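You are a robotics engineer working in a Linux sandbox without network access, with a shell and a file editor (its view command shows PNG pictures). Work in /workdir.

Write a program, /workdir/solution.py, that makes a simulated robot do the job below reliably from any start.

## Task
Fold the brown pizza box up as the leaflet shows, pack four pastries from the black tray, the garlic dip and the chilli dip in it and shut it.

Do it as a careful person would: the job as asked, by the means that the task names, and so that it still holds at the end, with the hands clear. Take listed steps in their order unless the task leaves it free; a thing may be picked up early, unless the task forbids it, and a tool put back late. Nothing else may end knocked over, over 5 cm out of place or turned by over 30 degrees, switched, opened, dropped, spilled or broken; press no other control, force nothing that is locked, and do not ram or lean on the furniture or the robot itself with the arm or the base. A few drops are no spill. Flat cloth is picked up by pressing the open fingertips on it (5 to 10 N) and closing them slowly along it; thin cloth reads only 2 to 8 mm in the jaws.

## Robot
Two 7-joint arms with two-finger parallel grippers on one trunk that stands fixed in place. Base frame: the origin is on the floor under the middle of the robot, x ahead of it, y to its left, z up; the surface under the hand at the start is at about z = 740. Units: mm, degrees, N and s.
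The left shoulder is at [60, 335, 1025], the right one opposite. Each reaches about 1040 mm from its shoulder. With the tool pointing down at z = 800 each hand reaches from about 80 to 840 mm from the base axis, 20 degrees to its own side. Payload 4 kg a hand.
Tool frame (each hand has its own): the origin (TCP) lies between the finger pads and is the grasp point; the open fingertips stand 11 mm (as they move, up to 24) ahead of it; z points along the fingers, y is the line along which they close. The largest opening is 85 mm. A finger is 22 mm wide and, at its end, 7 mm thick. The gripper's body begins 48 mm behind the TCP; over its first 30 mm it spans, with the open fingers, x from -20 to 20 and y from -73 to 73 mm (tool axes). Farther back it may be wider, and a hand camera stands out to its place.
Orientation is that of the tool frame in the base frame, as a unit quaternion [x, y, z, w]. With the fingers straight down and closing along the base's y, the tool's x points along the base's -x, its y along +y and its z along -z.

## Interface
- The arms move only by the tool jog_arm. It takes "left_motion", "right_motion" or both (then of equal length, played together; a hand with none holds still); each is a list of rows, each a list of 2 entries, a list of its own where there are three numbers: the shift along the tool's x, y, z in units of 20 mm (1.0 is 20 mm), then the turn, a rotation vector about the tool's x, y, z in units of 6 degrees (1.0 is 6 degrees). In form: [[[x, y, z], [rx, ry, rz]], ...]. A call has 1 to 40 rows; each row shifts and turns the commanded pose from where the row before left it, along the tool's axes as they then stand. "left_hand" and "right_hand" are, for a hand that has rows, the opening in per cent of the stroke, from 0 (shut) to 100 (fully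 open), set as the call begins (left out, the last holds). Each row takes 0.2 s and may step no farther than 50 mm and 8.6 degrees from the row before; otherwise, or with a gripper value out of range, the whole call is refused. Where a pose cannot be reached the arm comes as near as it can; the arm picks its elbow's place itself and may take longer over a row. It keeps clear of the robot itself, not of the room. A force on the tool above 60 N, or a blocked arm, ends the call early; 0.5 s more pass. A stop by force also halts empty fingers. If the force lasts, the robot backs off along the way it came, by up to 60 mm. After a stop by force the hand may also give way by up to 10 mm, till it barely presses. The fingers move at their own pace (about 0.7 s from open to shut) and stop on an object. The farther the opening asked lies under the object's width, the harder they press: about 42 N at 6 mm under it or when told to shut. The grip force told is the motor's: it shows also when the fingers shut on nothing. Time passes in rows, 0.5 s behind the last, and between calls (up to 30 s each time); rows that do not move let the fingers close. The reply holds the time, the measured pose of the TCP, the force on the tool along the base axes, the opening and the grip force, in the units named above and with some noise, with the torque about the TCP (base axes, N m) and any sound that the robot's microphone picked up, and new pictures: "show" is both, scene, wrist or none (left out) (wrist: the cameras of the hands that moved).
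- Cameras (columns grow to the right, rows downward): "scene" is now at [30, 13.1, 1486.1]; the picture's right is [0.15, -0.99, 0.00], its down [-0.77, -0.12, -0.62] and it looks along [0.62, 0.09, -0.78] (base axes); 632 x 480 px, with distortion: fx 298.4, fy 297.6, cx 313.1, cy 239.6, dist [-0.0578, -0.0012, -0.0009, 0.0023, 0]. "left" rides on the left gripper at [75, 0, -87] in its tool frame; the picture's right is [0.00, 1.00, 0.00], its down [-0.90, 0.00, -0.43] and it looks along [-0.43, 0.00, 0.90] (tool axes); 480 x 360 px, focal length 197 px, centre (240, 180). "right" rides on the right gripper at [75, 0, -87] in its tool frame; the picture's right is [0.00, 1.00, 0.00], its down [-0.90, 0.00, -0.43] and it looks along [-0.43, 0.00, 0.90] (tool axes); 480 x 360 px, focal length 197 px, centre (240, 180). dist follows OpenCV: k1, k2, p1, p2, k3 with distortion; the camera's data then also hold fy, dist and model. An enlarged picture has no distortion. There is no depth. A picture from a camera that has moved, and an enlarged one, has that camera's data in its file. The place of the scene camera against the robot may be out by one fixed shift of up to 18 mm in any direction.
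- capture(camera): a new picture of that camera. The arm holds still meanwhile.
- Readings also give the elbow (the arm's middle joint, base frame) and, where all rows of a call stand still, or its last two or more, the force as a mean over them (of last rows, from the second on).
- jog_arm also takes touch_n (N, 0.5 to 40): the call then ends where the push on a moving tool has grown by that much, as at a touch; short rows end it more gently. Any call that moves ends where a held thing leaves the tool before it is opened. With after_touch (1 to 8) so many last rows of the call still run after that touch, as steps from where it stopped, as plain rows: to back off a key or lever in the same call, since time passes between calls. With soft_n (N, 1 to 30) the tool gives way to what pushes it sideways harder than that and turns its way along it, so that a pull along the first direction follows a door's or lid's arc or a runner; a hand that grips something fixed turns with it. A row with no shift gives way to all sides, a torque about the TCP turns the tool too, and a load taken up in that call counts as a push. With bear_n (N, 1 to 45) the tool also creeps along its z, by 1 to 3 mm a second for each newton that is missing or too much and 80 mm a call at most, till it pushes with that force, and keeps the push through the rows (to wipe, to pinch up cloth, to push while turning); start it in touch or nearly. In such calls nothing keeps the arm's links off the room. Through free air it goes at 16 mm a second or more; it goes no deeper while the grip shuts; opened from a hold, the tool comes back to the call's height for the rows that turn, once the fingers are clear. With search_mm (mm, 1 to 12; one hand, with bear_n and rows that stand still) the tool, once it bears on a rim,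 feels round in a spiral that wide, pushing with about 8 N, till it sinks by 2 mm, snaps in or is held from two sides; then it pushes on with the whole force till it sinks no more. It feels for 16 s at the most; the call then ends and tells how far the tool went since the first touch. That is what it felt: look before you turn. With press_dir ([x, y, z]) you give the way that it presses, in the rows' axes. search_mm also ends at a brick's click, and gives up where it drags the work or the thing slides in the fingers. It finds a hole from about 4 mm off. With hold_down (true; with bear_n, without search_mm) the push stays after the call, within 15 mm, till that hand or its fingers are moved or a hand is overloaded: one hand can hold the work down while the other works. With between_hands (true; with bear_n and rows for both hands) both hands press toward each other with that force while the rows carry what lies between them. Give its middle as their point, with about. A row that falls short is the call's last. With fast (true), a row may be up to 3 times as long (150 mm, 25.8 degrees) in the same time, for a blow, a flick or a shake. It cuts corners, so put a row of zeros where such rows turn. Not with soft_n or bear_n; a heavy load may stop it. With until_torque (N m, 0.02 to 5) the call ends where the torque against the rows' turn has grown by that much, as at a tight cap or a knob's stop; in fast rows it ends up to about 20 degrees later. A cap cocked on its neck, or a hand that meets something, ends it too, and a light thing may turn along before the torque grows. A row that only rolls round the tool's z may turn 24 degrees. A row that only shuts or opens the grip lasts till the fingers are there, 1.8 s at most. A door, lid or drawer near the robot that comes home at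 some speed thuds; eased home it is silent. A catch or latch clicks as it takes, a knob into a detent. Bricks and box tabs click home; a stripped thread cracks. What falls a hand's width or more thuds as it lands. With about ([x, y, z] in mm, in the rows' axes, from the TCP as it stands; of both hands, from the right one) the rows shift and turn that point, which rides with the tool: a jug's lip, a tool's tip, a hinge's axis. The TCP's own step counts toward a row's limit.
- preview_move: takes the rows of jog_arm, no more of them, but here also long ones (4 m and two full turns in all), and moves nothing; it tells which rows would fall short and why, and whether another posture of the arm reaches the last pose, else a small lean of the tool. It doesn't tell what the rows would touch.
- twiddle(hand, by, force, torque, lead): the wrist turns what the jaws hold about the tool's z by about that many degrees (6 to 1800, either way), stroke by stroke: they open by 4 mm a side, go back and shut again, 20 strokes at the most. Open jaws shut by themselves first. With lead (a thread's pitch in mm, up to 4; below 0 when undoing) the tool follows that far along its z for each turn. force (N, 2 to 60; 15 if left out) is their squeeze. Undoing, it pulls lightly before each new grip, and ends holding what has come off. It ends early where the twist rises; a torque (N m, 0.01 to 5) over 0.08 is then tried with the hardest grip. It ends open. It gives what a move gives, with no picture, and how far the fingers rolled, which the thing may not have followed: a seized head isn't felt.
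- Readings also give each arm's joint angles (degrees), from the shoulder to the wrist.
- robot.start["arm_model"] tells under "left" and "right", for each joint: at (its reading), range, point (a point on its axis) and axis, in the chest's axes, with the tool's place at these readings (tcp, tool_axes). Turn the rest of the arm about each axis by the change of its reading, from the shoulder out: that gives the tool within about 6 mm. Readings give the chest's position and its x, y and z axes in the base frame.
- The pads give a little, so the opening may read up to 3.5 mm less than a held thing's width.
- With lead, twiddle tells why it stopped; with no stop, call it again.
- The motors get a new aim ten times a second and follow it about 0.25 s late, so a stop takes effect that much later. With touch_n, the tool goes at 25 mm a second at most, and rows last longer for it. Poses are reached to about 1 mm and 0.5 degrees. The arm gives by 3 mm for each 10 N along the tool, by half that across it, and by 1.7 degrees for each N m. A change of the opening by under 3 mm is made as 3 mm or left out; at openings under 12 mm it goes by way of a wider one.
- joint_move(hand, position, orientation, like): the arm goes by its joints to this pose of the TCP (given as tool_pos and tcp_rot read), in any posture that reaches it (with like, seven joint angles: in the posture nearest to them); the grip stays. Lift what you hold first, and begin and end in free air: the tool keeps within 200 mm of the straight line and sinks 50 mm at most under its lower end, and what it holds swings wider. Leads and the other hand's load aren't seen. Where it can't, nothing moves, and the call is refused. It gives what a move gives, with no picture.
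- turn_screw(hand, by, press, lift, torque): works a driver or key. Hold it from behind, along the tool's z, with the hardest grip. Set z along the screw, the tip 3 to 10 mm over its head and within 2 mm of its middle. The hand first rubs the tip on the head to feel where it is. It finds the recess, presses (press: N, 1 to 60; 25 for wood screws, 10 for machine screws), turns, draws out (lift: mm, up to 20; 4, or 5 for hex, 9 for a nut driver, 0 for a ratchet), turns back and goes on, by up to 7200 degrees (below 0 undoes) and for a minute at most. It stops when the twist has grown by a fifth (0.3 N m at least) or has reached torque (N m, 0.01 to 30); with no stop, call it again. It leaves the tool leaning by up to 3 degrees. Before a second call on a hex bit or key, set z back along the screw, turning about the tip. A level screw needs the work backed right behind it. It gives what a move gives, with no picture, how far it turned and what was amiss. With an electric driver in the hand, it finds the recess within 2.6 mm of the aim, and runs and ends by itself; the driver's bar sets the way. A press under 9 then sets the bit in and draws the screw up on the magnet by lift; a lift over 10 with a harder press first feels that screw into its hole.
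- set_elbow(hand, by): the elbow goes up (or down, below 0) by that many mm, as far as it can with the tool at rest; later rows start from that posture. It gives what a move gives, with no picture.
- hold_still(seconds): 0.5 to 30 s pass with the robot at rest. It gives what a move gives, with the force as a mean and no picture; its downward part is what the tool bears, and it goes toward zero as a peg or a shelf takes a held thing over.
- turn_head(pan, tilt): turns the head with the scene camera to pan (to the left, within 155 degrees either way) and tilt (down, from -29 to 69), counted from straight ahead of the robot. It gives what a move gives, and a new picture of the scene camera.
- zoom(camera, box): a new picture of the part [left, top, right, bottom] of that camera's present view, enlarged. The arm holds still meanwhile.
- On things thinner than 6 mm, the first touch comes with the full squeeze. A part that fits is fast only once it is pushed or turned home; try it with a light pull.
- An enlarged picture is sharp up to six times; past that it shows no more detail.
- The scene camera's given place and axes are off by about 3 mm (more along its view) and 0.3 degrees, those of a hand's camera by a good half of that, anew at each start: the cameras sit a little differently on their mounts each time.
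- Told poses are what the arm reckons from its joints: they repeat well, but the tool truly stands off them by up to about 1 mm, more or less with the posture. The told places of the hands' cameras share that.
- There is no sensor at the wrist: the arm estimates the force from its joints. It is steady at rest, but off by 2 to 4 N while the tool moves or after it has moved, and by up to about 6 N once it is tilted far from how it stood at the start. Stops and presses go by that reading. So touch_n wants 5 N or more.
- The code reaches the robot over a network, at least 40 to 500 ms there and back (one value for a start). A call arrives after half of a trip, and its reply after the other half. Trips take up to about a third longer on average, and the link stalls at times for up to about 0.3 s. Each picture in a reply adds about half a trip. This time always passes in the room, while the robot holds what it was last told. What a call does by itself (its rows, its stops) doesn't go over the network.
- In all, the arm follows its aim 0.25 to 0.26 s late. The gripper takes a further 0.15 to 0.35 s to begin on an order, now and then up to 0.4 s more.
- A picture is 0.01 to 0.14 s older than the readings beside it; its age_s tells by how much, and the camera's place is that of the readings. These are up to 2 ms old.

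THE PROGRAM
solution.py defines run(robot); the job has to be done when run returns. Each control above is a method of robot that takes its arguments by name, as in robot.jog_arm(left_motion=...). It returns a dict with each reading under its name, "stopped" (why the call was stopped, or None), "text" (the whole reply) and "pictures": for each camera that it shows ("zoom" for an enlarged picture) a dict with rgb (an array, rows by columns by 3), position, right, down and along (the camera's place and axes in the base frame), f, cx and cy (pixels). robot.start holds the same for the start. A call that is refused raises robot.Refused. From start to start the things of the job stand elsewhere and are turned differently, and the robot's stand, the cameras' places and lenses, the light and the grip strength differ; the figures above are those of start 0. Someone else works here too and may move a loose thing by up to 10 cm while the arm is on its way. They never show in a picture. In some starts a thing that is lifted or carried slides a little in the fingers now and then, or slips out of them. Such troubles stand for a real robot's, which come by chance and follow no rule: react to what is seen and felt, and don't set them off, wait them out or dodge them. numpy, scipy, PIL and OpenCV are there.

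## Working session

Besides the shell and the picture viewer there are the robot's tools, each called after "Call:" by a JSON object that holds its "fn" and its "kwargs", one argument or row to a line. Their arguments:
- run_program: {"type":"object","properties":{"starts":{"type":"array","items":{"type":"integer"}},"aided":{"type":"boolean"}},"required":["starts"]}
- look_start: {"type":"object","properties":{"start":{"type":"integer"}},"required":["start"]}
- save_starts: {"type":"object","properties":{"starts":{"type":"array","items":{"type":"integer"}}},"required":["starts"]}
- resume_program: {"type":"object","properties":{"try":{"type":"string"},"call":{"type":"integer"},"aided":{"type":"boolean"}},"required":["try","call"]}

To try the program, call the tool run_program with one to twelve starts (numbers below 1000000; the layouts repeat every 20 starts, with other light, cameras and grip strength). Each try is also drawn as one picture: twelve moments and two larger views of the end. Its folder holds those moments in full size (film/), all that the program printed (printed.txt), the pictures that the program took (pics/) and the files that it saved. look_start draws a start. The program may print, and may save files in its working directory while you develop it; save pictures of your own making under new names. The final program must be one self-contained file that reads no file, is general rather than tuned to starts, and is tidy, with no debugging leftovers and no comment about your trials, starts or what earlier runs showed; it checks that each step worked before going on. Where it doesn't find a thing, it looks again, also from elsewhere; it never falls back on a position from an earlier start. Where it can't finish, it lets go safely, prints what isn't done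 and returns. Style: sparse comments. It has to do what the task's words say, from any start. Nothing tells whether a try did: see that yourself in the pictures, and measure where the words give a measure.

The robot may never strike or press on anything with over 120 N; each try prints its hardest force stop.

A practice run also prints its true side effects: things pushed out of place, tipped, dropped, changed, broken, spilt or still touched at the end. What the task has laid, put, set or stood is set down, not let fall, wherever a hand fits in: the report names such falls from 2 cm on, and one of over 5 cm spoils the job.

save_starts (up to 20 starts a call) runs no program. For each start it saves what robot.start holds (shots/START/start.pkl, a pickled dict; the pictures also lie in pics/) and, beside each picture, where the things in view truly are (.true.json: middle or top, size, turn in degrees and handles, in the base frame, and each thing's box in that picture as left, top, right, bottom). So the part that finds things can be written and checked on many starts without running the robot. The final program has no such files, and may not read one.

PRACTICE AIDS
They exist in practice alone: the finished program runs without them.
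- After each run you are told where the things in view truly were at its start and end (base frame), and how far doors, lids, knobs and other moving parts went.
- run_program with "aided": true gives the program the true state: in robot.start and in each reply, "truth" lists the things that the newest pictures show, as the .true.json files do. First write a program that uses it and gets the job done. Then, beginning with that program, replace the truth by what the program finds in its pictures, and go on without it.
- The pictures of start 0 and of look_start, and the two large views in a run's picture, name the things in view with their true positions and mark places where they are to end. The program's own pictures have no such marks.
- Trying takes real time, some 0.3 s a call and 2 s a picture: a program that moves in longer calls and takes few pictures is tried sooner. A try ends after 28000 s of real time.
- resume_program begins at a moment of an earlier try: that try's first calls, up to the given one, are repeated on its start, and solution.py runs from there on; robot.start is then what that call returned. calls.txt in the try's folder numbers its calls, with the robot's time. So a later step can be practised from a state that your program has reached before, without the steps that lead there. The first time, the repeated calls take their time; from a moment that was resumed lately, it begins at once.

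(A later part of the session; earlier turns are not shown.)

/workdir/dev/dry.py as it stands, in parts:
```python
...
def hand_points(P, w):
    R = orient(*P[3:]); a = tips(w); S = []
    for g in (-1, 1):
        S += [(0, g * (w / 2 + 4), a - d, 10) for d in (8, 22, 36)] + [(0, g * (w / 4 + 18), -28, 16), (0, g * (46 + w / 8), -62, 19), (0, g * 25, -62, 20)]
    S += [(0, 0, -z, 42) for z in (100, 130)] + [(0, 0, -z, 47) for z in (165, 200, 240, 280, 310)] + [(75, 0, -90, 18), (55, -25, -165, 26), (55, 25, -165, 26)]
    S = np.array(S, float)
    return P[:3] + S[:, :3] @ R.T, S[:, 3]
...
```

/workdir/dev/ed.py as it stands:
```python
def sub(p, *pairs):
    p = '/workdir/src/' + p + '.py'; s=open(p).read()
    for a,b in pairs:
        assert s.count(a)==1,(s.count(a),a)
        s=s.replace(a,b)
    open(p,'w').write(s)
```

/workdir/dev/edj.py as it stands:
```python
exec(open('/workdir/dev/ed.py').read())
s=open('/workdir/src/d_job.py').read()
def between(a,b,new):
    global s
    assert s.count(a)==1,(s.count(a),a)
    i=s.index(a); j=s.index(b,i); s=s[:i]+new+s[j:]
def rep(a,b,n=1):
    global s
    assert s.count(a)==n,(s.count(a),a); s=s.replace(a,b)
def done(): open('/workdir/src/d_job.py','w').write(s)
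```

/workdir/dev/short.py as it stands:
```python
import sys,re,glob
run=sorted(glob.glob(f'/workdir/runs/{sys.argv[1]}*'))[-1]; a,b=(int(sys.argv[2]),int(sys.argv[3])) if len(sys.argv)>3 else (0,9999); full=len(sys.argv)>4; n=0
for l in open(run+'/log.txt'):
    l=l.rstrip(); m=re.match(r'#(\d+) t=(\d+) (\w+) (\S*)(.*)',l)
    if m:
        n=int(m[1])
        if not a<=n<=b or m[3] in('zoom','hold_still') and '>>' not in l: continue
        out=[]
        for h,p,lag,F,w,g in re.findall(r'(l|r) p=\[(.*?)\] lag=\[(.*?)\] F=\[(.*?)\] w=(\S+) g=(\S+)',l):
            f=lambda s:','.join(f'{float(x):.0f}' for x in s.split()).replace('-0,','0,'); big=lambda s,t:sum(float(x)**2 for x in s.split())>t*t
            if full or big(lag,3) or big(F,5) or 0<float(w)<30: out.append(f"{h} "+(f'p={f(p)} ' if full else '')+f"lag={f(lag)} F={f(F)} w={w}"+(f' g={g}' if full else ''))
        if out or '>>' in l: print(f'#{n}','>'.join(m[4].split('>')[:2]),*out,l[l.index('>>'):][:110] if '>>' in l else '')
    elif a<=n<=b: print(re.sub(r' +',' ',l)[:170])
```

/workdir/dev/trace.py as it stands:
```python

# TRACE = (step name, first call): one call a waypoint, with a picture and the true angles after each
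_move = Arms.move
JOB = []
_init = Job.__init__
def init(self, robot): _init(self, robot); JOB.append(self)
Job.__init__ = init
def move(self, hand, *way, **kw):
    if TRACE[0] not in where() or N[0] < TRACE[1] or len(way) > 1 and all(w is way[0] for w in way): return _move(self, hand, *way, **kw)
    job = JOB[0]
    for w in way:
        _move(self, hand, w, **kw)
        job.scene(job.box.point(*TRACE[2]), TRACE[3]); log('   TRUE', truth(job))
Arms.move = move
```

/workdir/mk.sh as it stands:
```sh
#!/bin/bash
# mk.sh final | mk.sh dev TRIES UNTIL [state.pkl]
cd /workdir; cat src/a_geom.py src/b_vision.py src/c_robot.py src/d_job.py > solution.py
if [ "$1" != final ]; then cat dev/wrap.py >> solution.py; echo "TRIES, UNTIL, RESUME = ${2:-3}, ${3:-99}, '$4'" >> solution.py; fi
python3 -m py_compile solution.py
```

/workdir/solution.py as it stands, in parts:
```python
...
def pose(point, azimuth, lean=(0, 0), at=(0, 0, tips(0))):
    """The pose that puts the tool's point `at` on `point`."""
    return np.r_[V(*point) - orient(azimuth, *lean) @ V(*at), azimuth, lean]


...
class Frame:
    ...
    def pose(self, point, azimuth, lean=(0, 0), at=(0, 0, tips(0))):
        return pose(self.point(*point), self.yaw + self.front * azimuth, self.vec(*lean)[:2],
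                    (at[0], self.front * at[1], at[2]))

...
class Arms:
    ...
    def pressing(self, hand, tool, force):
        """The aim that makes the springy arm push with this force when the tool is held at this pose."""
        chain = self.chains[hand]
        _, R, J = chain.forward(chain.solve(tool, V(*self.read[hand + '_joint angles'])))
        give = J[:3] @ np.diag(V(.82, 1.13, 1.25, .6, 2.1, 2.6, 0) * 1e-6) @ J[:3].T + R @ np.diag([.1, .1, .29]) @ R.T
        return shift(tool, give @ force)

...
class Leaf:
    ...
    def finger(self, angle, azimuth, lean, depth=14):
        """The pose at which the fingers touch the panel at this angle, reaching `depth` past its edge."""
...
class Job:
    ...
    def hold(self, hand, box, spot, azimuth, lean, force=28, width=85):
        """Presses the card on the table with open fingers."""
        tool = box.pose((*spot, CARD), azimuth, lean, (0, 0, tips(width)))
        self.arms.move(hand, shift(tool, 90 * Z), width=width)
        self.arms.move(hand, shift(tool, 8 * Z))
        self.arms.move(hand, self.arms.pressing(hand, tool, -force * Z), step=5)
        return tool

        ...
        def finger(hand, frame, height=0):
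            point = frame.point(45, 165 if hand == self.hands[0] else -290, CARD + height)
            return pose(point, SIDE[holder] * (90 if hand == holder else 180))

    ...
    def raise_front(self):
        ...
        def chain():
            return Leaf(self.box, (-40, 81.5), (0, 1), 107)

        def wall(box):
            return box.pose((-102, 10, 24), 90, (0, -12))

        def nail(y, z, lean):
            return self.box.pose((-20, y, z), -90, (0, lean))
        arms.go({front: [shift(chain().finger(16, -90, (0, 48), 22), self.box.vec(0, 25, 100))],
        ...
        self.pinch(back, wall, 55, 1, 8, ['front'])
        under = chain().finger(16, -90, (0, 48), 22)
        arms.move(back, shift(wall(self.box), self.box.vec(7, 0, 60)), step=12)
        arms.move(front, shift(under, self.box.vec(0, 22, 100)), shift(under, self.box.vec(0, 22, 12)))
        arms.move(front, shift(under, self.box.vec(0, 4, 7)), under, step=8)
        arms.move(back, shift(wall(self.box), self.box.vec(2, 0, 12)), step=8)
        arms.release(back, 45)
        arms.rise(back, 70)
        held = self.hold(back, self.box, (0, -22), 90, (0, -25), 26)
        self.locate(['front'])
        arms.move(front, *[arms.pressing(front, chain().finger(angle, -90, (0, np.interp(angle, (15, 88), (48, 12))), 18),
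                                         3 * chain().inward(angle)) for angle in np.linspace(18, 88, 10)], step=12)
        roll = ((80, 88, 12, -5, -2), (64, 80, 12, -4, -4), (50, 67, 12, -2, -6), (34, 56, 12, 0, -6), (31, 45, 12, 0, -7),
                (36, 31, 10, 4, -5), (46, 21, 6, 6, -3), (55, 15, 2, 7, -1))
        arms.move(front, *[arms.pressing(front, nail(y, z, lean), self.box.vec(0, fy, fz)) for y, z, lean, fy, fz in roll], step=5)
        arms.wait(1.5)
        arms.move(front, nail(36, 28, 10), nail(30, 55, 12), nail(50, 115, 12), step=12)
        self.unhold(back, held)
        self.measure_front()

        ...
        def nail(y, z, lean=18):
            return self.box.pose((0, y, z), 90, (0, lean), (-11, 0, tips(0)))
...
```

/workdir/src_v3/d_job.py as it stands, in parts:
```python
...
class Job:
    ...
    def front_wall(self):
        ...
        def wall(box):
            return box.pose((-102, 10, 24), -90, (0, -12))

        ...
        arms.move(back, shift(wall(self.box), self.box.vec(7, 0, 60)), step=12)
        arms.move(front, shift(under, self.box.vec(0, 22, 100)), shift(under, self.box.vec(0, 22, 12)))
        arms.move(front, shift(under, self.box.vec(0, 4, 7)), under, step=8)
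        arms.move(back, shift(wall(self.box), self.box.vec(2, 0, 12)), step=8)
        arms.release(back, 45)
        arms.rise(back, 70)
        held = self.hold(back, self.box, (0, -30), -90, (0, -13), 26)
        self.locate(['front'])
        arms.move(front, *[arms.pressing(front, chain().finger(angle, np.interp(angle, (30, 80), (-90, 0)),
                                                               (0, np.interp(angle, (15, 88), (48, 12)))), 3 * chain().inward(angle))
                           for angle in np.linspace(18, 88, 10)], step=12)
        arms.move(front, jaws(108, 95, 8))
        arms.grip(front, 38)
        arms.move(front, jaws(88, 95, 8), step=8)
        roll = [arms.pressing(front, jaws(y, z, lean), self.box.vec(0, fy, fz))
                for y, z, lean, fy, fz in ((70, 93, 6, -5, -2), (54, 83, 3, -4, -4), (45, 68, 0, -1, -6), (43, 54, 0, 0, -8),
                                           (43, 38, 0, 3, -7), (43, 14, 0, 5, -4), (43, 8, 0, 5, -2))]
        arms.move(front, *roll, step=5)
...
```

View /tmp/a.png

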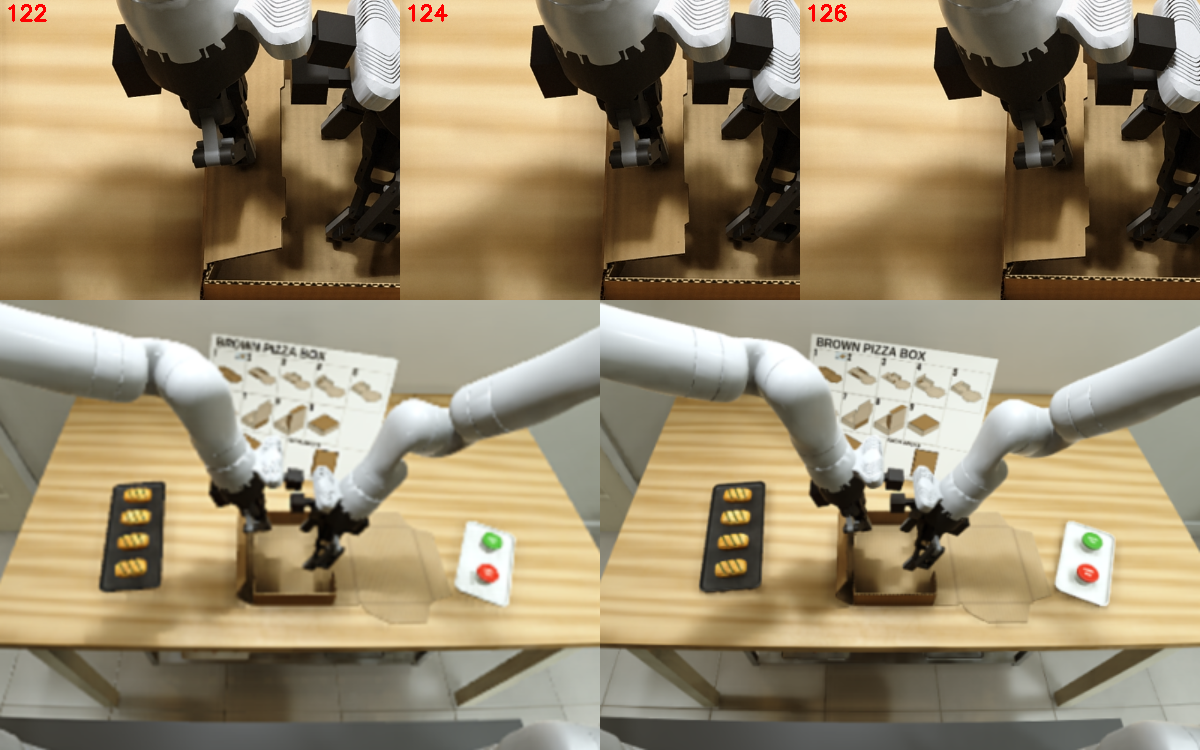

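```bash
cd /workdir; sed -i 's/(75, 0, -90, 18), /(75, 0, -90, 18), (-45, 0, -115, 22), /' dev/dry.py; python3 - <<'E'
exec(open('/workdir/dev/edj.py').read())
rep("self.hold(back, self.box, (0, -22), 90, (0, -25), 26)","self.hold(back, self.box, (0, -22), -90, (0, -25), 26)",2)
rep("box.pose((-102, 10, 24), 90, (0, -12))","box.pose((-102, 10, 24), -90, (0, -12))")
rep("self.box.pose((-20, y, z), -90, (0, lean))","self.box.pose((-20, y, z), 90, (0, lean))")
rep("chain().finger(angle, -90, (0, np.interp(angle, (15, 88), (48, 12))), 18),","chain().finger(angle, np.interp(angle, (30, 88), (-90, 90)),\n                                                               (0, np.interp(angle, (15, 88), (48, 12))), 18),")
done()
E
./mk.sh dev 1 6 /workdir/runs/059_start213/state4.pkl && cat dev/trace.py >> solution.py && echo "TRACE = ('_front', 117, (0, 70, 40), 150)" >> solution.py
```

```text
(no output)
```

Call:
{"fn": "resume_program", "kwargs": {
  "try": "059_start213",
  "call": 101,
  "aided": true
}}

```text
start 213: the program ran to its end; ended at 286 s after 31 calls; force stops 1, the hardest at 60 N; side effects: none; picture: runs/064_start213/film.png
truly, at the start (base frame, mm): brown pizza box middle [447.0, -62.0, 741.0], turned 163.0 degrees; pastry middle [597.0, 275.0, 755.0], turned 93.0 degrees; brown pizza box inside top [446.0, -63.0, 743.0], turned 163.0 degrees; pastry middle [664.0, 282.0, 755.0], turned 90.0 degrees; pastry middle [461.0, 263.0, 755.0], turned 99.0 degrees; pastry middle [529.0, 269.0, 755.0], turned 96.0 degrees; garlic dip middle [526.0, -519.0, 756.0], turned -115.0 degrees; chilli dip middle [444.0, -482.0, 756.0], turned -115.0 degrees; brown pizza box left lid wing middle [495.0, -299.0, 741.0], turned to 0.0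 degrees (shut 90.0, open 0.0); brown pizza box left back ear middle [536.0, -201.0, 741.0], turned to 0.0 degrees (shut 90.0, open 0.0); brown pizza box inner wall middle [496.0, 95.0, 741.0], turned to -0.0 degrees (shut 90.0, open 0.0); brown pizza box wall top middle [487.0, 68.0, 741.0], turned to -0.0 degrees (shut 90.0, open 0.0); black tray middle [563.0, 272.0, 745.0], turned 95.0 degrees; brown pizza box front wall middle [479.0, 41.0, 741.0], turned to -0.0 degrees (shut 90.0, open 0.0); brown pizza box left side middle [568.0, -99.0, 741.0], turned to 0.0 degrees (shut 90.0, open 0.0); brown pizza box lid middle [385.0, -262.0, 741.0], turned to -0.0 degrees (shut 90.0, open 0.0)
truly, at the end (base frame, mm): brown pizza box middle [484.0, -87.0, 741.0], turned 179.0 degrees; pastry middle [597.0, 275.0, 755.0], turned 93.0 degrees; brown pizza box inside top [484.0, -88.0, 743.0], turned 179.0 degrees; pastry middle [664.0, 282.0, 755.0], turned 90.0 degrees; pastry middle [461.0, 263.0, 755.0], turned 99.0 degrees; pastry middle [529.0, 269.0, 755.0], turned 96.0 degrees; garlic dip middle [526.0, -521.0, 756.0], turned -114.0 degrees; chilli dip middle [444.0, -484.0, 756.0], turned -114.0 degrees; brown pizza box inner wall middle [485.0, 26.0, 814.0], turned to 7.9 degrees (shut 90.0, open 0.0); brown pizza box wall top middle [485.0, 27.0, 785.0], turned to 32.7 degrees (shut 90.0, open 0.0); brown pizza box front wall middle [485.0, 11.0, 762.0], turned to 51.9 degrees (shut 90.0, open 0.0); brown pizza box right front ear middle [409.0, -4.0, 770.0], turned to 82.1 degrees (shut 90.0, open 0.0); brown pizza box left front ear middle [561.0, -5.0, 770.0], turned to 82.0 degrees (shut 90.0, open 0.0); brown pizza box right back ear middle [407.0,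 -166.0, 770.0], turned to 86.3 degrees (shut 90.0, open 0.0); brown pizza box left back ear middle [560.0, -168.0, 770.0], turned to 85.9 degrees (shut 90.0, open 0.0); brown pizza box right side middle [380.0, -85.0, 767.0], turned to 83.2 degrees (shut 90.0, open 0.0)
truly, parts that move: brown pizza box left lid wing turns from 90 (shut) to 0 (open) degrees: 0 at the start, 0 to 0 on the way, 0 at the end; brown pizza box left back ear turns from 90 (shut) to 0 (open) degrees: 0 at the start, 0 to 86.1 on the way, 85.9 at the end; brown pizza box inner wall turns from 90 (shut) to 0 (open) degrees: -0 at the start, -0 to 21.2 on the way, 7.9 at the end; brown pizza box wall top turns from 90 (shut) to 0 (open) degrees: -0 at the start, -0.2 to 61.2 on the way, 32.7 at the end; brown pizza box front wall turns from 90 (shut) to 0 (open) degrees: -0 at the start, -0.2 to 94.4 on the way, 51.9 at the end; brown pizza box left side turns from 90 (shut) to 0 (open) degrees: 0 at the start, 0 to 84.6 on the way, 83.1 at the end; brown pizza box lid turns from 90 (shut) to 0 (open) degrees: -0 at the start, -0.6 to -0 on the way, -0.6 at the end; brown pizza box lid flap turns from 90 (shut) to 0 (open) degrees: 0.1 at the start, 0.1 to 0.1 on the way, 0.1 at the end
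TROUBLE #128 stopped in row 3 (left hand): the force on the tool passed its limit at 60 N (the readings are from after the stop); the commanded pose is now the mea ['raise_front:1140', 'move:1708', 'move:677']
FAILED raise the front wall stopped in row 3 (left hand): the force on the tool passed its limit at 60 N (the readings are from after the stop); the commanded pose is now the measured one
```

```bash
cd /workdir && python3 dev/tr.py 064 111 150 118,120,122,124,126; python3 dev/short.py 064 128 133 full | cut -c1-200
```

```text
#118 1140 l 464,30,851,90,0,12 lag=-1,2,-0 F=-3,4,2 w=0.0 | err=[0.5 1.6],0.5 Rs=77 Rfe=95 Rbe=86 Lbe=86 fw=91 wt=10 iw=8
#120 1140 l 464,15,842,90,0,12 lag=1,2,2 F=-2,5,6 w=0.0 | err=[0.5 1.6],0.5 Rs=77 Rfe=108 Rbe=86 Lbe=86 fw=94 wt=25 iw=13
#122 1140 l 464,2,827,90,0,12 lag=0,3,2 F=-3,7,7 w=0.0 | err=[0.5 1.6],0.5 Rs=78 Rfe=111 Rbe=86 Lbe=86 fw=94 wt=51 iw=14
#124 1140 l 464,-12,816,90,0,12 lag=3,8,9 F=-4,17,20 w=0.0 | err=[0.5 2.6],0.5 Rs=80 Rfe=114 Rbe=86 Lbe=86 fw=94 wt=55 iw=21
#126 1140 l 464,-15,804,90,0,12 lag=4,9,20 F=-9,23,40 w=0.0 | err=[0.5 2.6],0.5 Rs=82 Rfe=116 Rbe=86 Lbe=86 fw=94 wt=60 iw=20
#128 raise_front:1140 l p=465,-9,791,90,0,10 lag=4,2,34 F=-4,4,9 w=0.0 g=10.8 >> stops so far: 1, the hardest at 60 N | stopped in row 3 (left hand): the force on the tool passed its limit
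TROUBLE stopped in row 3 (left hand): the force on the tool passed its limit at 60 N (the readings are from after the stop); the commanded pose is now the measured one ['
 EST Rs=83 Ls=85 Rfe=68 Lfe=68 Rbe=88 Lbe=86 clicks 0 edge 298.0
#129  r p=481,-96,798,-90,0,-25 lag=0,1,-1 F=-2,-2,2 w=84.8 g=0.0 >> stops so far: 1, the hardest at 60 N
#130  r p=481,-96,900,-90,0,-25 lag=0,0,-1 F=-1,-3,2 w=84.8 g=0.1 >> stops so far: 1, the hardest at 60 N
#131  l p=468,1,869,90,-1,10 lag=0,0,-3 F=-1,1,1 w=0.0 g=11.3 >> stops so far: 1, the hardest at 60 N
#132  l p=468,1,900,90,-1,10 lag=0,0,0 F=-1,0,-0 w=0.0 g=10.7 >> stops so far: 1, the hardest at 60 N
```

View /tmp/a.png

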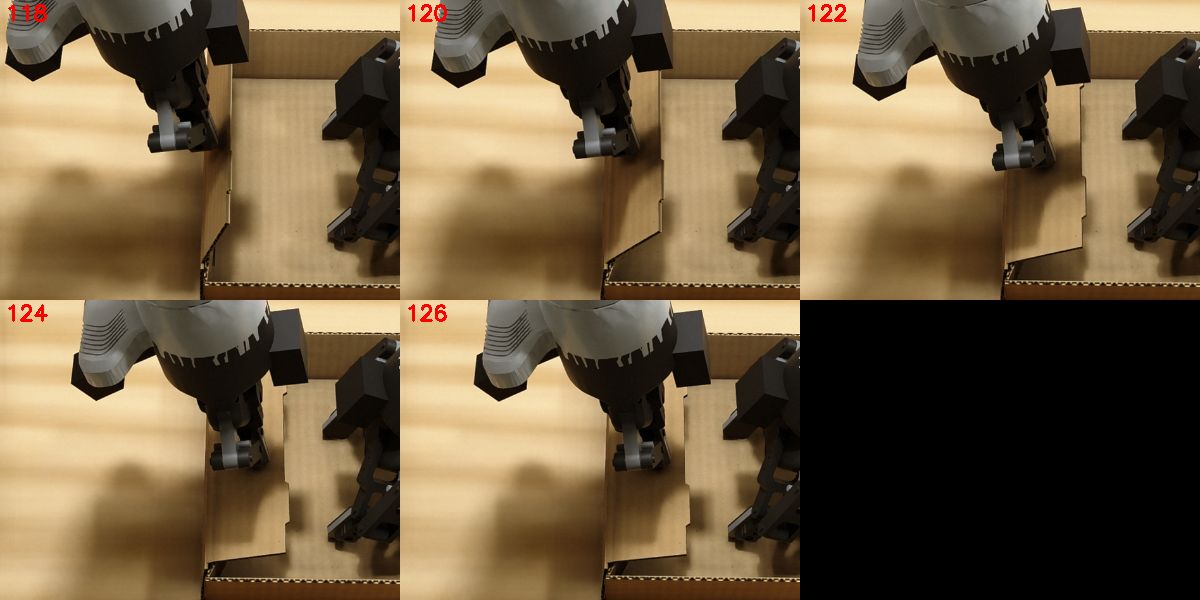

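```bash
cd /workdir; python3 - <<'E'
exec(open('/workdir/dev/edj.py').read())
rep("self.box.pose((-20, y, z), 90, (0, lean))","self.box.pose((-40, y, z), 0, (0, lean))")
rep("np.interp(angle, (30, 88), (-90, 90)),\n                                                               (0, np.interp(angle, (15, 88), (48, 12))), 18),","np.interp(angle, (30, 80), (-90, 0)),\n                                                               (0, np.interp(angle, (15, 88), (48, 12)))),")
between("        roll = ((80, 88, 12","        arms.move(front, *[arms.pressing(front, nail","""        roll = ((79, 91, 12, -4, -1), (68, 86, 12, -3, -3), (60, 76, 12, -2, -5), (55, 64, 12, 0, -5), (54, 55, 12, 0, -7),
                (54, 42, 10, 2, -8), (55, 29, 6, 4, -7), (58, 20, 2, 5, -5))
""")
rep("nail(36, 28, 10), nail(30, 55, 12), nail(50, 115, 12)","nail(48, 35, 8), nail(45, 60, 12), nail(60, 115, 12)")
done()
E
./mk.sh dev 1 6 /workdir/runs/059_start213/state4.pkl && cat dev/trace.py >> solution.py && echo "TRACE = ('_front', 117, (0, 70, 40), 150)" >> solution.py
```

```text
(no output)
```

Call:
{"fn": "resume_program", "kwargs": {
  "try": "059_start213",
  "call": 101,
  "aided": true
}}

```text
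start 213: the program ran to its end; ended at 340 s after 91 calls; force stops 0; side effects: none; picture: runs/065_start213/film.png
truly, at the start (base frame, mm): brown pizza box middle [447.0, -62.0, 741.0], turned 163.0 degrees; pastry middle [597.0, 275.0, 755.0], turned 93.0 degrees; brown pizza box inside top [446.0, -63.0, 743.0], turned 163.0 degrees; pastry middle [664.0, 282.0, 755.0], turned 90.0 degrees; pastry middle [461.0, 263.0, 755.0], turned 99.0 degrees; pastry middle [529.0, 269.0, 755.0], turned 96.0 degrees; garlic dip middle [526.0, -519.0, 756.0], turned -115.0 degrees; chilli dip middle [444.0, -482.0, 756.0], turned -115.0 degrees; brown pizza box left lid wing middle [495.0, -299.0, 741.0], turned to 0.0 degrees (shut 90.0, open 0.0); brown pizza box left back ear middle [536.0, -201.0, 741.0], turned to 0.0 degrees (shut 90.0, open 0.0); brown pizza box inner wall middle [496.0, 95.0, 741.0], turned to -0.0 degrees (shut 90.0, open 0.0); brown pizza box wall top middle [487.0, 68.0, 741.0], turned to -0.0 degrees (shut 90.0, open 0.0); black tray middle [563.0, 272.0, 745.0], turned 95.0 degrees; brown pizza box front wall middle [479.0, 41.0, 741.0], turned to -0.0 degrees (shut 90.0, open 0.0); brown pizza box left side middle [568.0, -99.0, 741.0], turned to 0.0 degrees (shut 90.0, open 0.0); brown pizza box lid middle [385.0, -262.0, 741.0], turned to -0.0 degrees (shut 90.0, open 0.0)
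truly, at the end (base frame, mm): brown pizza box middle [485.0, -59.0, 741.0], turned 180.0 degrees; pastry middle [597.0, 275.0, 755.0], turned 93.0 degrees; brown pizza box inside top [485.0, -61.0, 743.0], turned 180.0 degrees; pastry middle [664.0, 282.0, 755.0], turned 90.0 degrees; pastry middle [461.0, 263.0, 755.0], turned 99.0 degrees; pastry middle [529.0, 269.0, 755.0], turned 96.0 degrees; garlic dip middle [526.0, -519.0, 756.0], turned -115.0 degrees; chilli dip middle [444.0, -482.0, 756.0], turned -115.0 degrees; brown pizza box wall top middle [486.0, 19.0, 793.0], turned to 78.4 degrees (shut 90.0, open 0.0); brown pizza box inner wall middle [486.0, 15.0, 769.0], turned to 100.7 degrees (shut 90.0, open 0.0); brown pizza box front wall middle [486.0, 22.0, 767.0], turned to 89.6 degrees (shut 90.0, open 0.0); brown pizza box right front ear middle [413.0, 19.0, 767.0], turned to 89.6 degrees (shut 90.0, open 0.0); brown pizza box left front ear middle [558.0, 19.0, 767.0], turned to 89.6 degrees (shut 90.0, open 0.0); brown pizza box right back ear middle [412.0, -139.0, 767.0], turned to 86.0 degrees (shut 90.0, open 0.0); brown pizza box left back ear middle [558.0, -140.0, 767.0], turned to 85.6 degrees (shut 90.0, open 0.0); brown pizza box right side middle [384.0, -59.0, 767.0], turned to 90.0 degrees (shut 90.0, open 0.0)
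truly, parts that move: brown pizza box left lid wing turns from 90 (shut) to 0 (open) degrees: 0 at the start, 0 to 0.1 on the way, 0.1 at the end; brown pizza box left back ear turns from 90 (shut) to 0 (open) degrees: 0 at the start, 0 to 86.1 on the way, 85.6 at the end; brown pizza box inner wall turns from 90 (shut) to 0 (open) degrees: -0 at the start, -0 to 109.1 on the way, 100.7 at the end; brown pizza box wall top turns from 90 (shut) to 0 (open) degrees: -0 at the start, -0.2 to 98.7 on the way, 78.4 at the end; brown pizza box front wall turns from 90 (shut) to 0 (open) degrees: -0 at the start, -0.2 to 93.7 on the way, 89.6 at the end; brown pizza box left side turns from 90 (shut) to 0 (open) degrees: 0 at the start, 0 to 90.1 on the way, 90 at the end; brown pizza box lid turns from 90 (shut) to 0 (open) degrees: -0 at the start, -0.6 to -0 on the way, -0.4 at the end; brown pizza box lid flap turns from 90 (shut) to 0 (open) degrees: 0.1 at the start, 0.1 to 0.3 on the way, 0.3 at the end
```

```bash
cd /workdir && python3 dev/tr.py 065 111 250 | sed 's/Rbe=8. *//; s/Lbe=8. *//'; grep EST runs/065*/log.txt
```

```text
#118 1140 l 446,30,855,0,0,12 lag=0,2,-0 F=0,3,1 w=0.0 | err=[1.2 1.6],0.5 Rs=77 Rfe=92 fw=91 wt=8 iw=6
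#120 1140 l 445,20,848,0,0,12 lag=0,1,1 F=0,4,5 w=0.0 | err=[1.2 1.6],0.5 Rs=77 Rfe=99 fw=92 wt=14 iw=12
#122 1140 l 445,12,837,0,0,12 lag=0,0,3 F=0,3,7 w=0.0 | err=[1.2 2.6],0.5 Rs=77 Rfe=106 fw=94 wt=28 iw=13
#124 1140 l 445,9,825,0,0,12 lag=0,-2,4 F=-1,1,10 w=0.0 | err=[1.2 2.6],0.5 Rs=79 Rfe=106 fw=93 wt=51 iw=13
#126 1140 l 445,8,815,0,0,12 lag=0,-2,8 F=-2,1,15 w=0.0 | err=[1.2 2.6],0.5 Rs=84 Rfe=107 fw=92 wt=67 iw=13
#128 1140 l 445,9,801,0,0,10 lag=0,-2,8 F=-3,1,16 w=0.0 | err=[1.2 2.6],0.5 Rs=90 Rfe=90 fw=90 wt=99 iw=18
#130 1140 l 445,9,788,0,0,6 lag=1,-7,7 F=-1,-7,14 w=0.0 | err=[1.2 2.6],0.5 Rs=90 Rfe=90 fw=90 wt=99 iw=53
#132 1140 l 445,11,781,0,0,2 lag=0,-10,9 F=-2,-9,16 w=0.0 | err=[1.2 1.6],0.5 Rs=90 Rfe=90 fw=90 wt=98 iw=59
#135 1142 l 446,-1,799,0,0,8 lag=-1,-2,-0 F=-1,-2,1 w=0.0 | err=[1.2 1.6],0.5 Rs=90 Rfe=90 fw=87 wt=87 iw=46
#137 1142 l 446,-2,824,0,0,12 lag=0,0,-0 F=0,1,2 w=0.0 | err=[1.2 1.6],0.5 Rs=90 Rfe=88 fw=67 wt=70 iw=38
#139 1142 l 446,13,879,0,0,12 lag=0,0,0 F=0,2,-0 w=0.0 | err=[1.2 1.6],0.5 Rs=90 Ls=90 Rfe=87 wt=56 iw=32
#141 1143 r 481,-76,752,-90,0,-25 lag=0,1,5 F=-3,-1,12 w=85.7 | err=[1.2 1.6],0.5 Rs=90 Ls=90 Rfe=87 wt=56 iw=32
#143 1143 r 481,-76,755,-90,0,-25 lag=0,1,2 F=-2,-2,6 w=85.7 | err=[1.2 1.6],0.5 Rs=90 Ls=90 Rfe=87 wt=56 iw=32
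#145 1143 r 481,-76,758,-90,0,-25 lag=-1,0,-0 F=-1,-2,1 w=84.8 | err=[1.2 1.6],0.5 Rs=90 Ls=90 Rfe=87 wt=56 iw=32
#147 1143 r 481,-76,772,-90,0,-25 lag=-1,1,0 F=-1,0,2 w=84.8 | err=[1.2 1.6],0.5 Rs=90 Ls=90 Rfe=87 wt=56 iw=32
#149 1143 r 481,-76,852,-90,0,-25 lag=-1,0,1 F=-3,-2,3 w=84.8 | err=[1.2 1.6],0.5 Rs=90 Ls=90 Rfe=87 fw=52 wt=56 iw=32
#153 1152 l 484,115,868,0,0,28 lag=0,0,-0 F=-1,2,1 w=41.9 | err=[-0.5 1.9],1.0 Rfe=87 Lfe=87 fw=52 wt=56 iw=32
#155 1153 r 484,-78,842,-90,0,-25 lag=0,-1,0 F=-1,-1,1 w=84.8 | err=[-0.5 1.9],1.0 Rs=90 Ls=90 fw=52 wt=56 iw=32
#157 1153 r 484,-78,760,-90,0,-25 lag=0,0,1 F=-2,-1,1 w=84.8 | err=[-0.5 1.9],1.0 Rs=90 Ls=90 fw=52 wt=56 iw=32
#159 1153 r 480,-81,737,-90,0,-25 lag=2,3,19 F=-4,-1,35 w=85.7 | err=[-0.5 1.9],1.0 Rs=90 Ls=90 fw=52 wt=56 iw=32
#161 1154 l 484,115,812,0,0,28 lag=0,0,-0 F=-1,0,2 w=41.9 | err=[-0.5 1.9],1.0 Rs=90 Ls=90 fw=52 wt=56 iw=32
#163 1155 l 484,25,812,0,0,28 lag=0,1,-0 F=1,3,-1 w=42.5 | err=[-0.5 1.9],1.0 Rfe=89 Lfe=89 fw=81 wt=58 iw=32
#165 1156 l 483,24,798,0,0,26 lag=0,0,-0 F=-1,2,2 w=42.5 | err=[-0.5 1.9],1.0 Rfe=89 Lfe=89 fw=79 wt=76 iw=38
#167 1156 l 483,22,786,0,0,18 lag=2,-1,4 F=0,0,9 w=43.2 | err=[-0.5 1.9],1.0 Rfe=89 Lfe=89 fw=82 wt=65 iw=63
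#169 1156 l 483,20,776,0,0,8 lag=0,0,-0 F=-1,-1,4 w=42.5 | err=[-0.5 1.9],1.0 Rfe=90 Lfe=90 fw=88 wt=91 iw=57
#171 1156 l 484,18,768,0,0,0 lag=0,0,-1 F=0,-2,2 w=42.8 | err=[-0.5 1.9],1.0 Rfe=90 Lfe=90 fw=89 wt=96 iw=55
#173 1159 r 484,-78,752,-90,0,-25 lag=-1,1,5 F=-4,-2,10 w=85.7 | err=[-1.5 1.9],1.0 Rfe=90 Lfe=90 fw=89 wt=96 iw=55
#175 1159 r 484,-78,755,-90,0,-25 lag=-1,0,2 F=-2,-1,4 w=85.1 | err=[-1.5 -4.1],0.0 Rfe=90 Lfe=90 fw=88 wt=92 iw=52
#177 1159 r 484,-78,758,-90,0,-25 lag=-1,0,-0 F=-2,-2,2 w=84.8 | err=[-1.5 -8.1],0.0 Rfe=90 Lfe=90 fw=88 wt=89 iw=49
#179 1159 r 484,-78,772,-90,0,-25 lag=0,0,0 F=-1,-2,2 w=84.8 | err=[-1.5 -7.1],0.0 Rfe=90 Lfe=90 fw=87 wt=88 iw=49
#181 1159 r 484,-78,852,-90,0,-25 lag=0,0,1 F=-1,-2,2 w=84.8 | err=[-1.5 -7.1],0.0 Rs=90 Ls=90 Rfe=90 Lfe=90 fw=87 wt=88 iw=49
#191 1168 l 484,18,848,0,0,0 lag=0,0,-0 F=0,0,2 w=45.2 | err=[-1.5 6.9],0.0 Rs=90 Rfe=90 Lfe=90 fw=90 wt=78 iw=101
   EST Rs=83 Ls=85 Rfe=68 Lfe=68 Rbe=88 Lbe=86 fw=54 wt=30 iw=60 clicks 0 edge 298.0
   EST Rs=90 Ls=90 Rfe=90 Lfe=90 Rbe=88 Lbe=86 fw=90 wt=88 iw=92 clicks 0 edge 298.0
```

```bash
cd /workdir; ls; wc -l src/*; cat mk.sh; cat dev/wrap.py
```

```text
__pycache__
callat.py
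dev
mk.sh
mont.py
pics
runs
shots
show_true.py
solution.py
src
src_v1
src_v2
src_v3
start0
  194 src/a_geom.py
  342 src/b_vision.py
  172 src/c_robot.py
  928 src/d_job.py
 1636 total
#!/bin/bash
# mk.sh final | mk.sh dev TRIES UNTIL [state.pkl]
cd /workdir; cat src/a_geom.py src/b_vision.py src/c_robot.py src/d_job.py > solution.py
if [ "$1" != final ]; then cat dev/wrap.py >> solution.py; echo "TRIES, UNTIL, RESUME = ${2:-3}, ${3:-99}, '$4'" >> solution.py; fi
python3 -m py_compile solution.py


import pickle, traceback, os
np.set_printoptions(precision=1, suppress=True, linewidth=200)
NM = dict(Rs='near side', Ls='far side', Rfe='near front ear', Lfe='far front ear', Rbe='near back ear', Lbe='far back ear', fw='front', wt='rim', iw='inner', bw='back', lid='lid', flap='flap', Rw='near wing', Lw='far wing')
TN = dict(Rs='right side', Ls='left side', Rfe='right front ear', Lfe='left front ear', Rbe='right back ear', Lbe='left back ear', fw='front wall', wt='wall top', iw='inner wall', bw='back wall', lid='lid', flap='lid flap', Rw='right lid wing', Lw='left lid wing')
N = [0]; LOGF = open('log.txt', 'w')
def log(*a): print(*a, file=LOGF, flush=True)
def where(): return '>'.join(f'{f.name}:{f.lineno}' for f in traceback.extract_stack() if f.name in Job.__dict__ and f.name not in ('attempt', 'steps'))
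_call = Arms.call
def call(self, control, **kw):
    r = _call(self, control, **kw); N[0] += 1
    extra = ' | '.join(l for l in r['text'].split('\n') if l.strip() and not l.startswith(('t:', 'left_', 'right_', 'chest', 'head', 'left joints allow', 'right joints allow')))[:240]
    hs = [h for h in HANDS if h + '_motion' in kw]
    log(f"#{N[0]} t={self.read['t']:.0f} {control} {where()}", *[f"{h[0]} p={self.aim[h]} lag={(self.measured(h) - self.aim[h])[:3]} F={V(*self.read[h + '_force'])} w={self.width(h)} g={self.squeeze(h)}" for h in hs], '>> ' + extra if extra and control != 'zoom' else '')
    return r
Arms.call = call
def truth(job):
    T = {t['name'].replace('brown pizza box', '').strip(): t for t in job.arms.read.get('truth') or []}
    if '' not in T: return ''
    b = T['']; flip = (lambda k: {'R': 'L', 'L': 'R'}.get(k[0], k[0]) + k[1:]) if job.box.front < 0 else (lambda k: k)
    return f"err={(job.box.centre - b['centre'])[:2]},{wrap(job.box.yaw - b['yaw'], 180):.1f} tilt={b['tilt']} " + ' '.join(f"{k}={T[TN[flip(k)]]['now']:.0f}" for k in NM if TN[flip(k)] in T and abs(T[TN[flip(k)]]['now']) > 2)
_locate = Job.locate
def locate(self, unsure=()):
    m = _locate(self, unsure)
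    log(f"   LOC {self.box.centre[:2]},{self.box.yaw:.1f} moved={m:.0f} score={match(self.view, self.box, self.angles, ALL):.2f}", truth(self)); return m
Job.locate = locate
def attempt(self, step, tries=3):
    def logged():
        try: step()
        except (Trouble, self.arms.robot.Refused) as e:
            tb = [f'{f.name}:{f.lineno}' for f in traceback.extract_tb(e.__traceback__)][1:]
            print(f'TROUBLE #{N[0]}', str(e)[:150], tb[:3]); log('TROUBLE', e, tb); raise
        finally:
            if self.box: log('   EST', ' '.join(f'{k}={self.angles[v]:.0f}' for k, v in NM.items() if v in self.angles), 'clicks', self.arms.clicks, 'edge', self.edge)
    return _attempt(self, logged, TRIES)
_attempt = Job.attempt; Job.attempt = attempt
KEEP = ('head', 'fix', 'box', 'edge', 'room', 'angles', 'overfold', 'packed')
def freeze(v): return (type(v).__name__, v.__dict__) if isinstance(v, (View, Frame, Room)) else (None, v)
def thaw(k, v):
    if not k: return v
    o = object.__new__(globals()[k]); o.__dict__.update(v); return o
def run(robot):
    first = 0
    if RESUME:
        robot.start['arm_model'] = pickle.load(open(RESUME, 'rb'))['model']
        if 'left_tool_pos' not in robot.start: robot.start.update(robot.hold_still(seconds=.5))
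    job = Job(robot)
    if RESUME:
        S = pickle.load(open(RESUME, 'rb')); first = S['step']; N[0] = S['n']; job.arms.aim = S['aim']; job.arms.clicks = S['clicks']
        for k in KEEP: setattr(job, k, thaw(*S[k]))
    for i, (name, step) in enumerate(job.steps()):
        if i < first: continue
        if i >= UNTIL: return
        pickle.dump(dict({k: freeze(getattr(job, k)) for k in KEEP}, step=i, n=N[0], aim=job.arms.aim, clicks=job.arms.clicks, model=robot.start['arm_model']), open(f'state{i}.pkl', 'wb'))
        log(f'=== {i} {name} from call {N[0]}')
        problem = job.attempt(step)
        if problem: print('FAILED', name, problem); return
    print('DONE', job.arms.read['t'])
```

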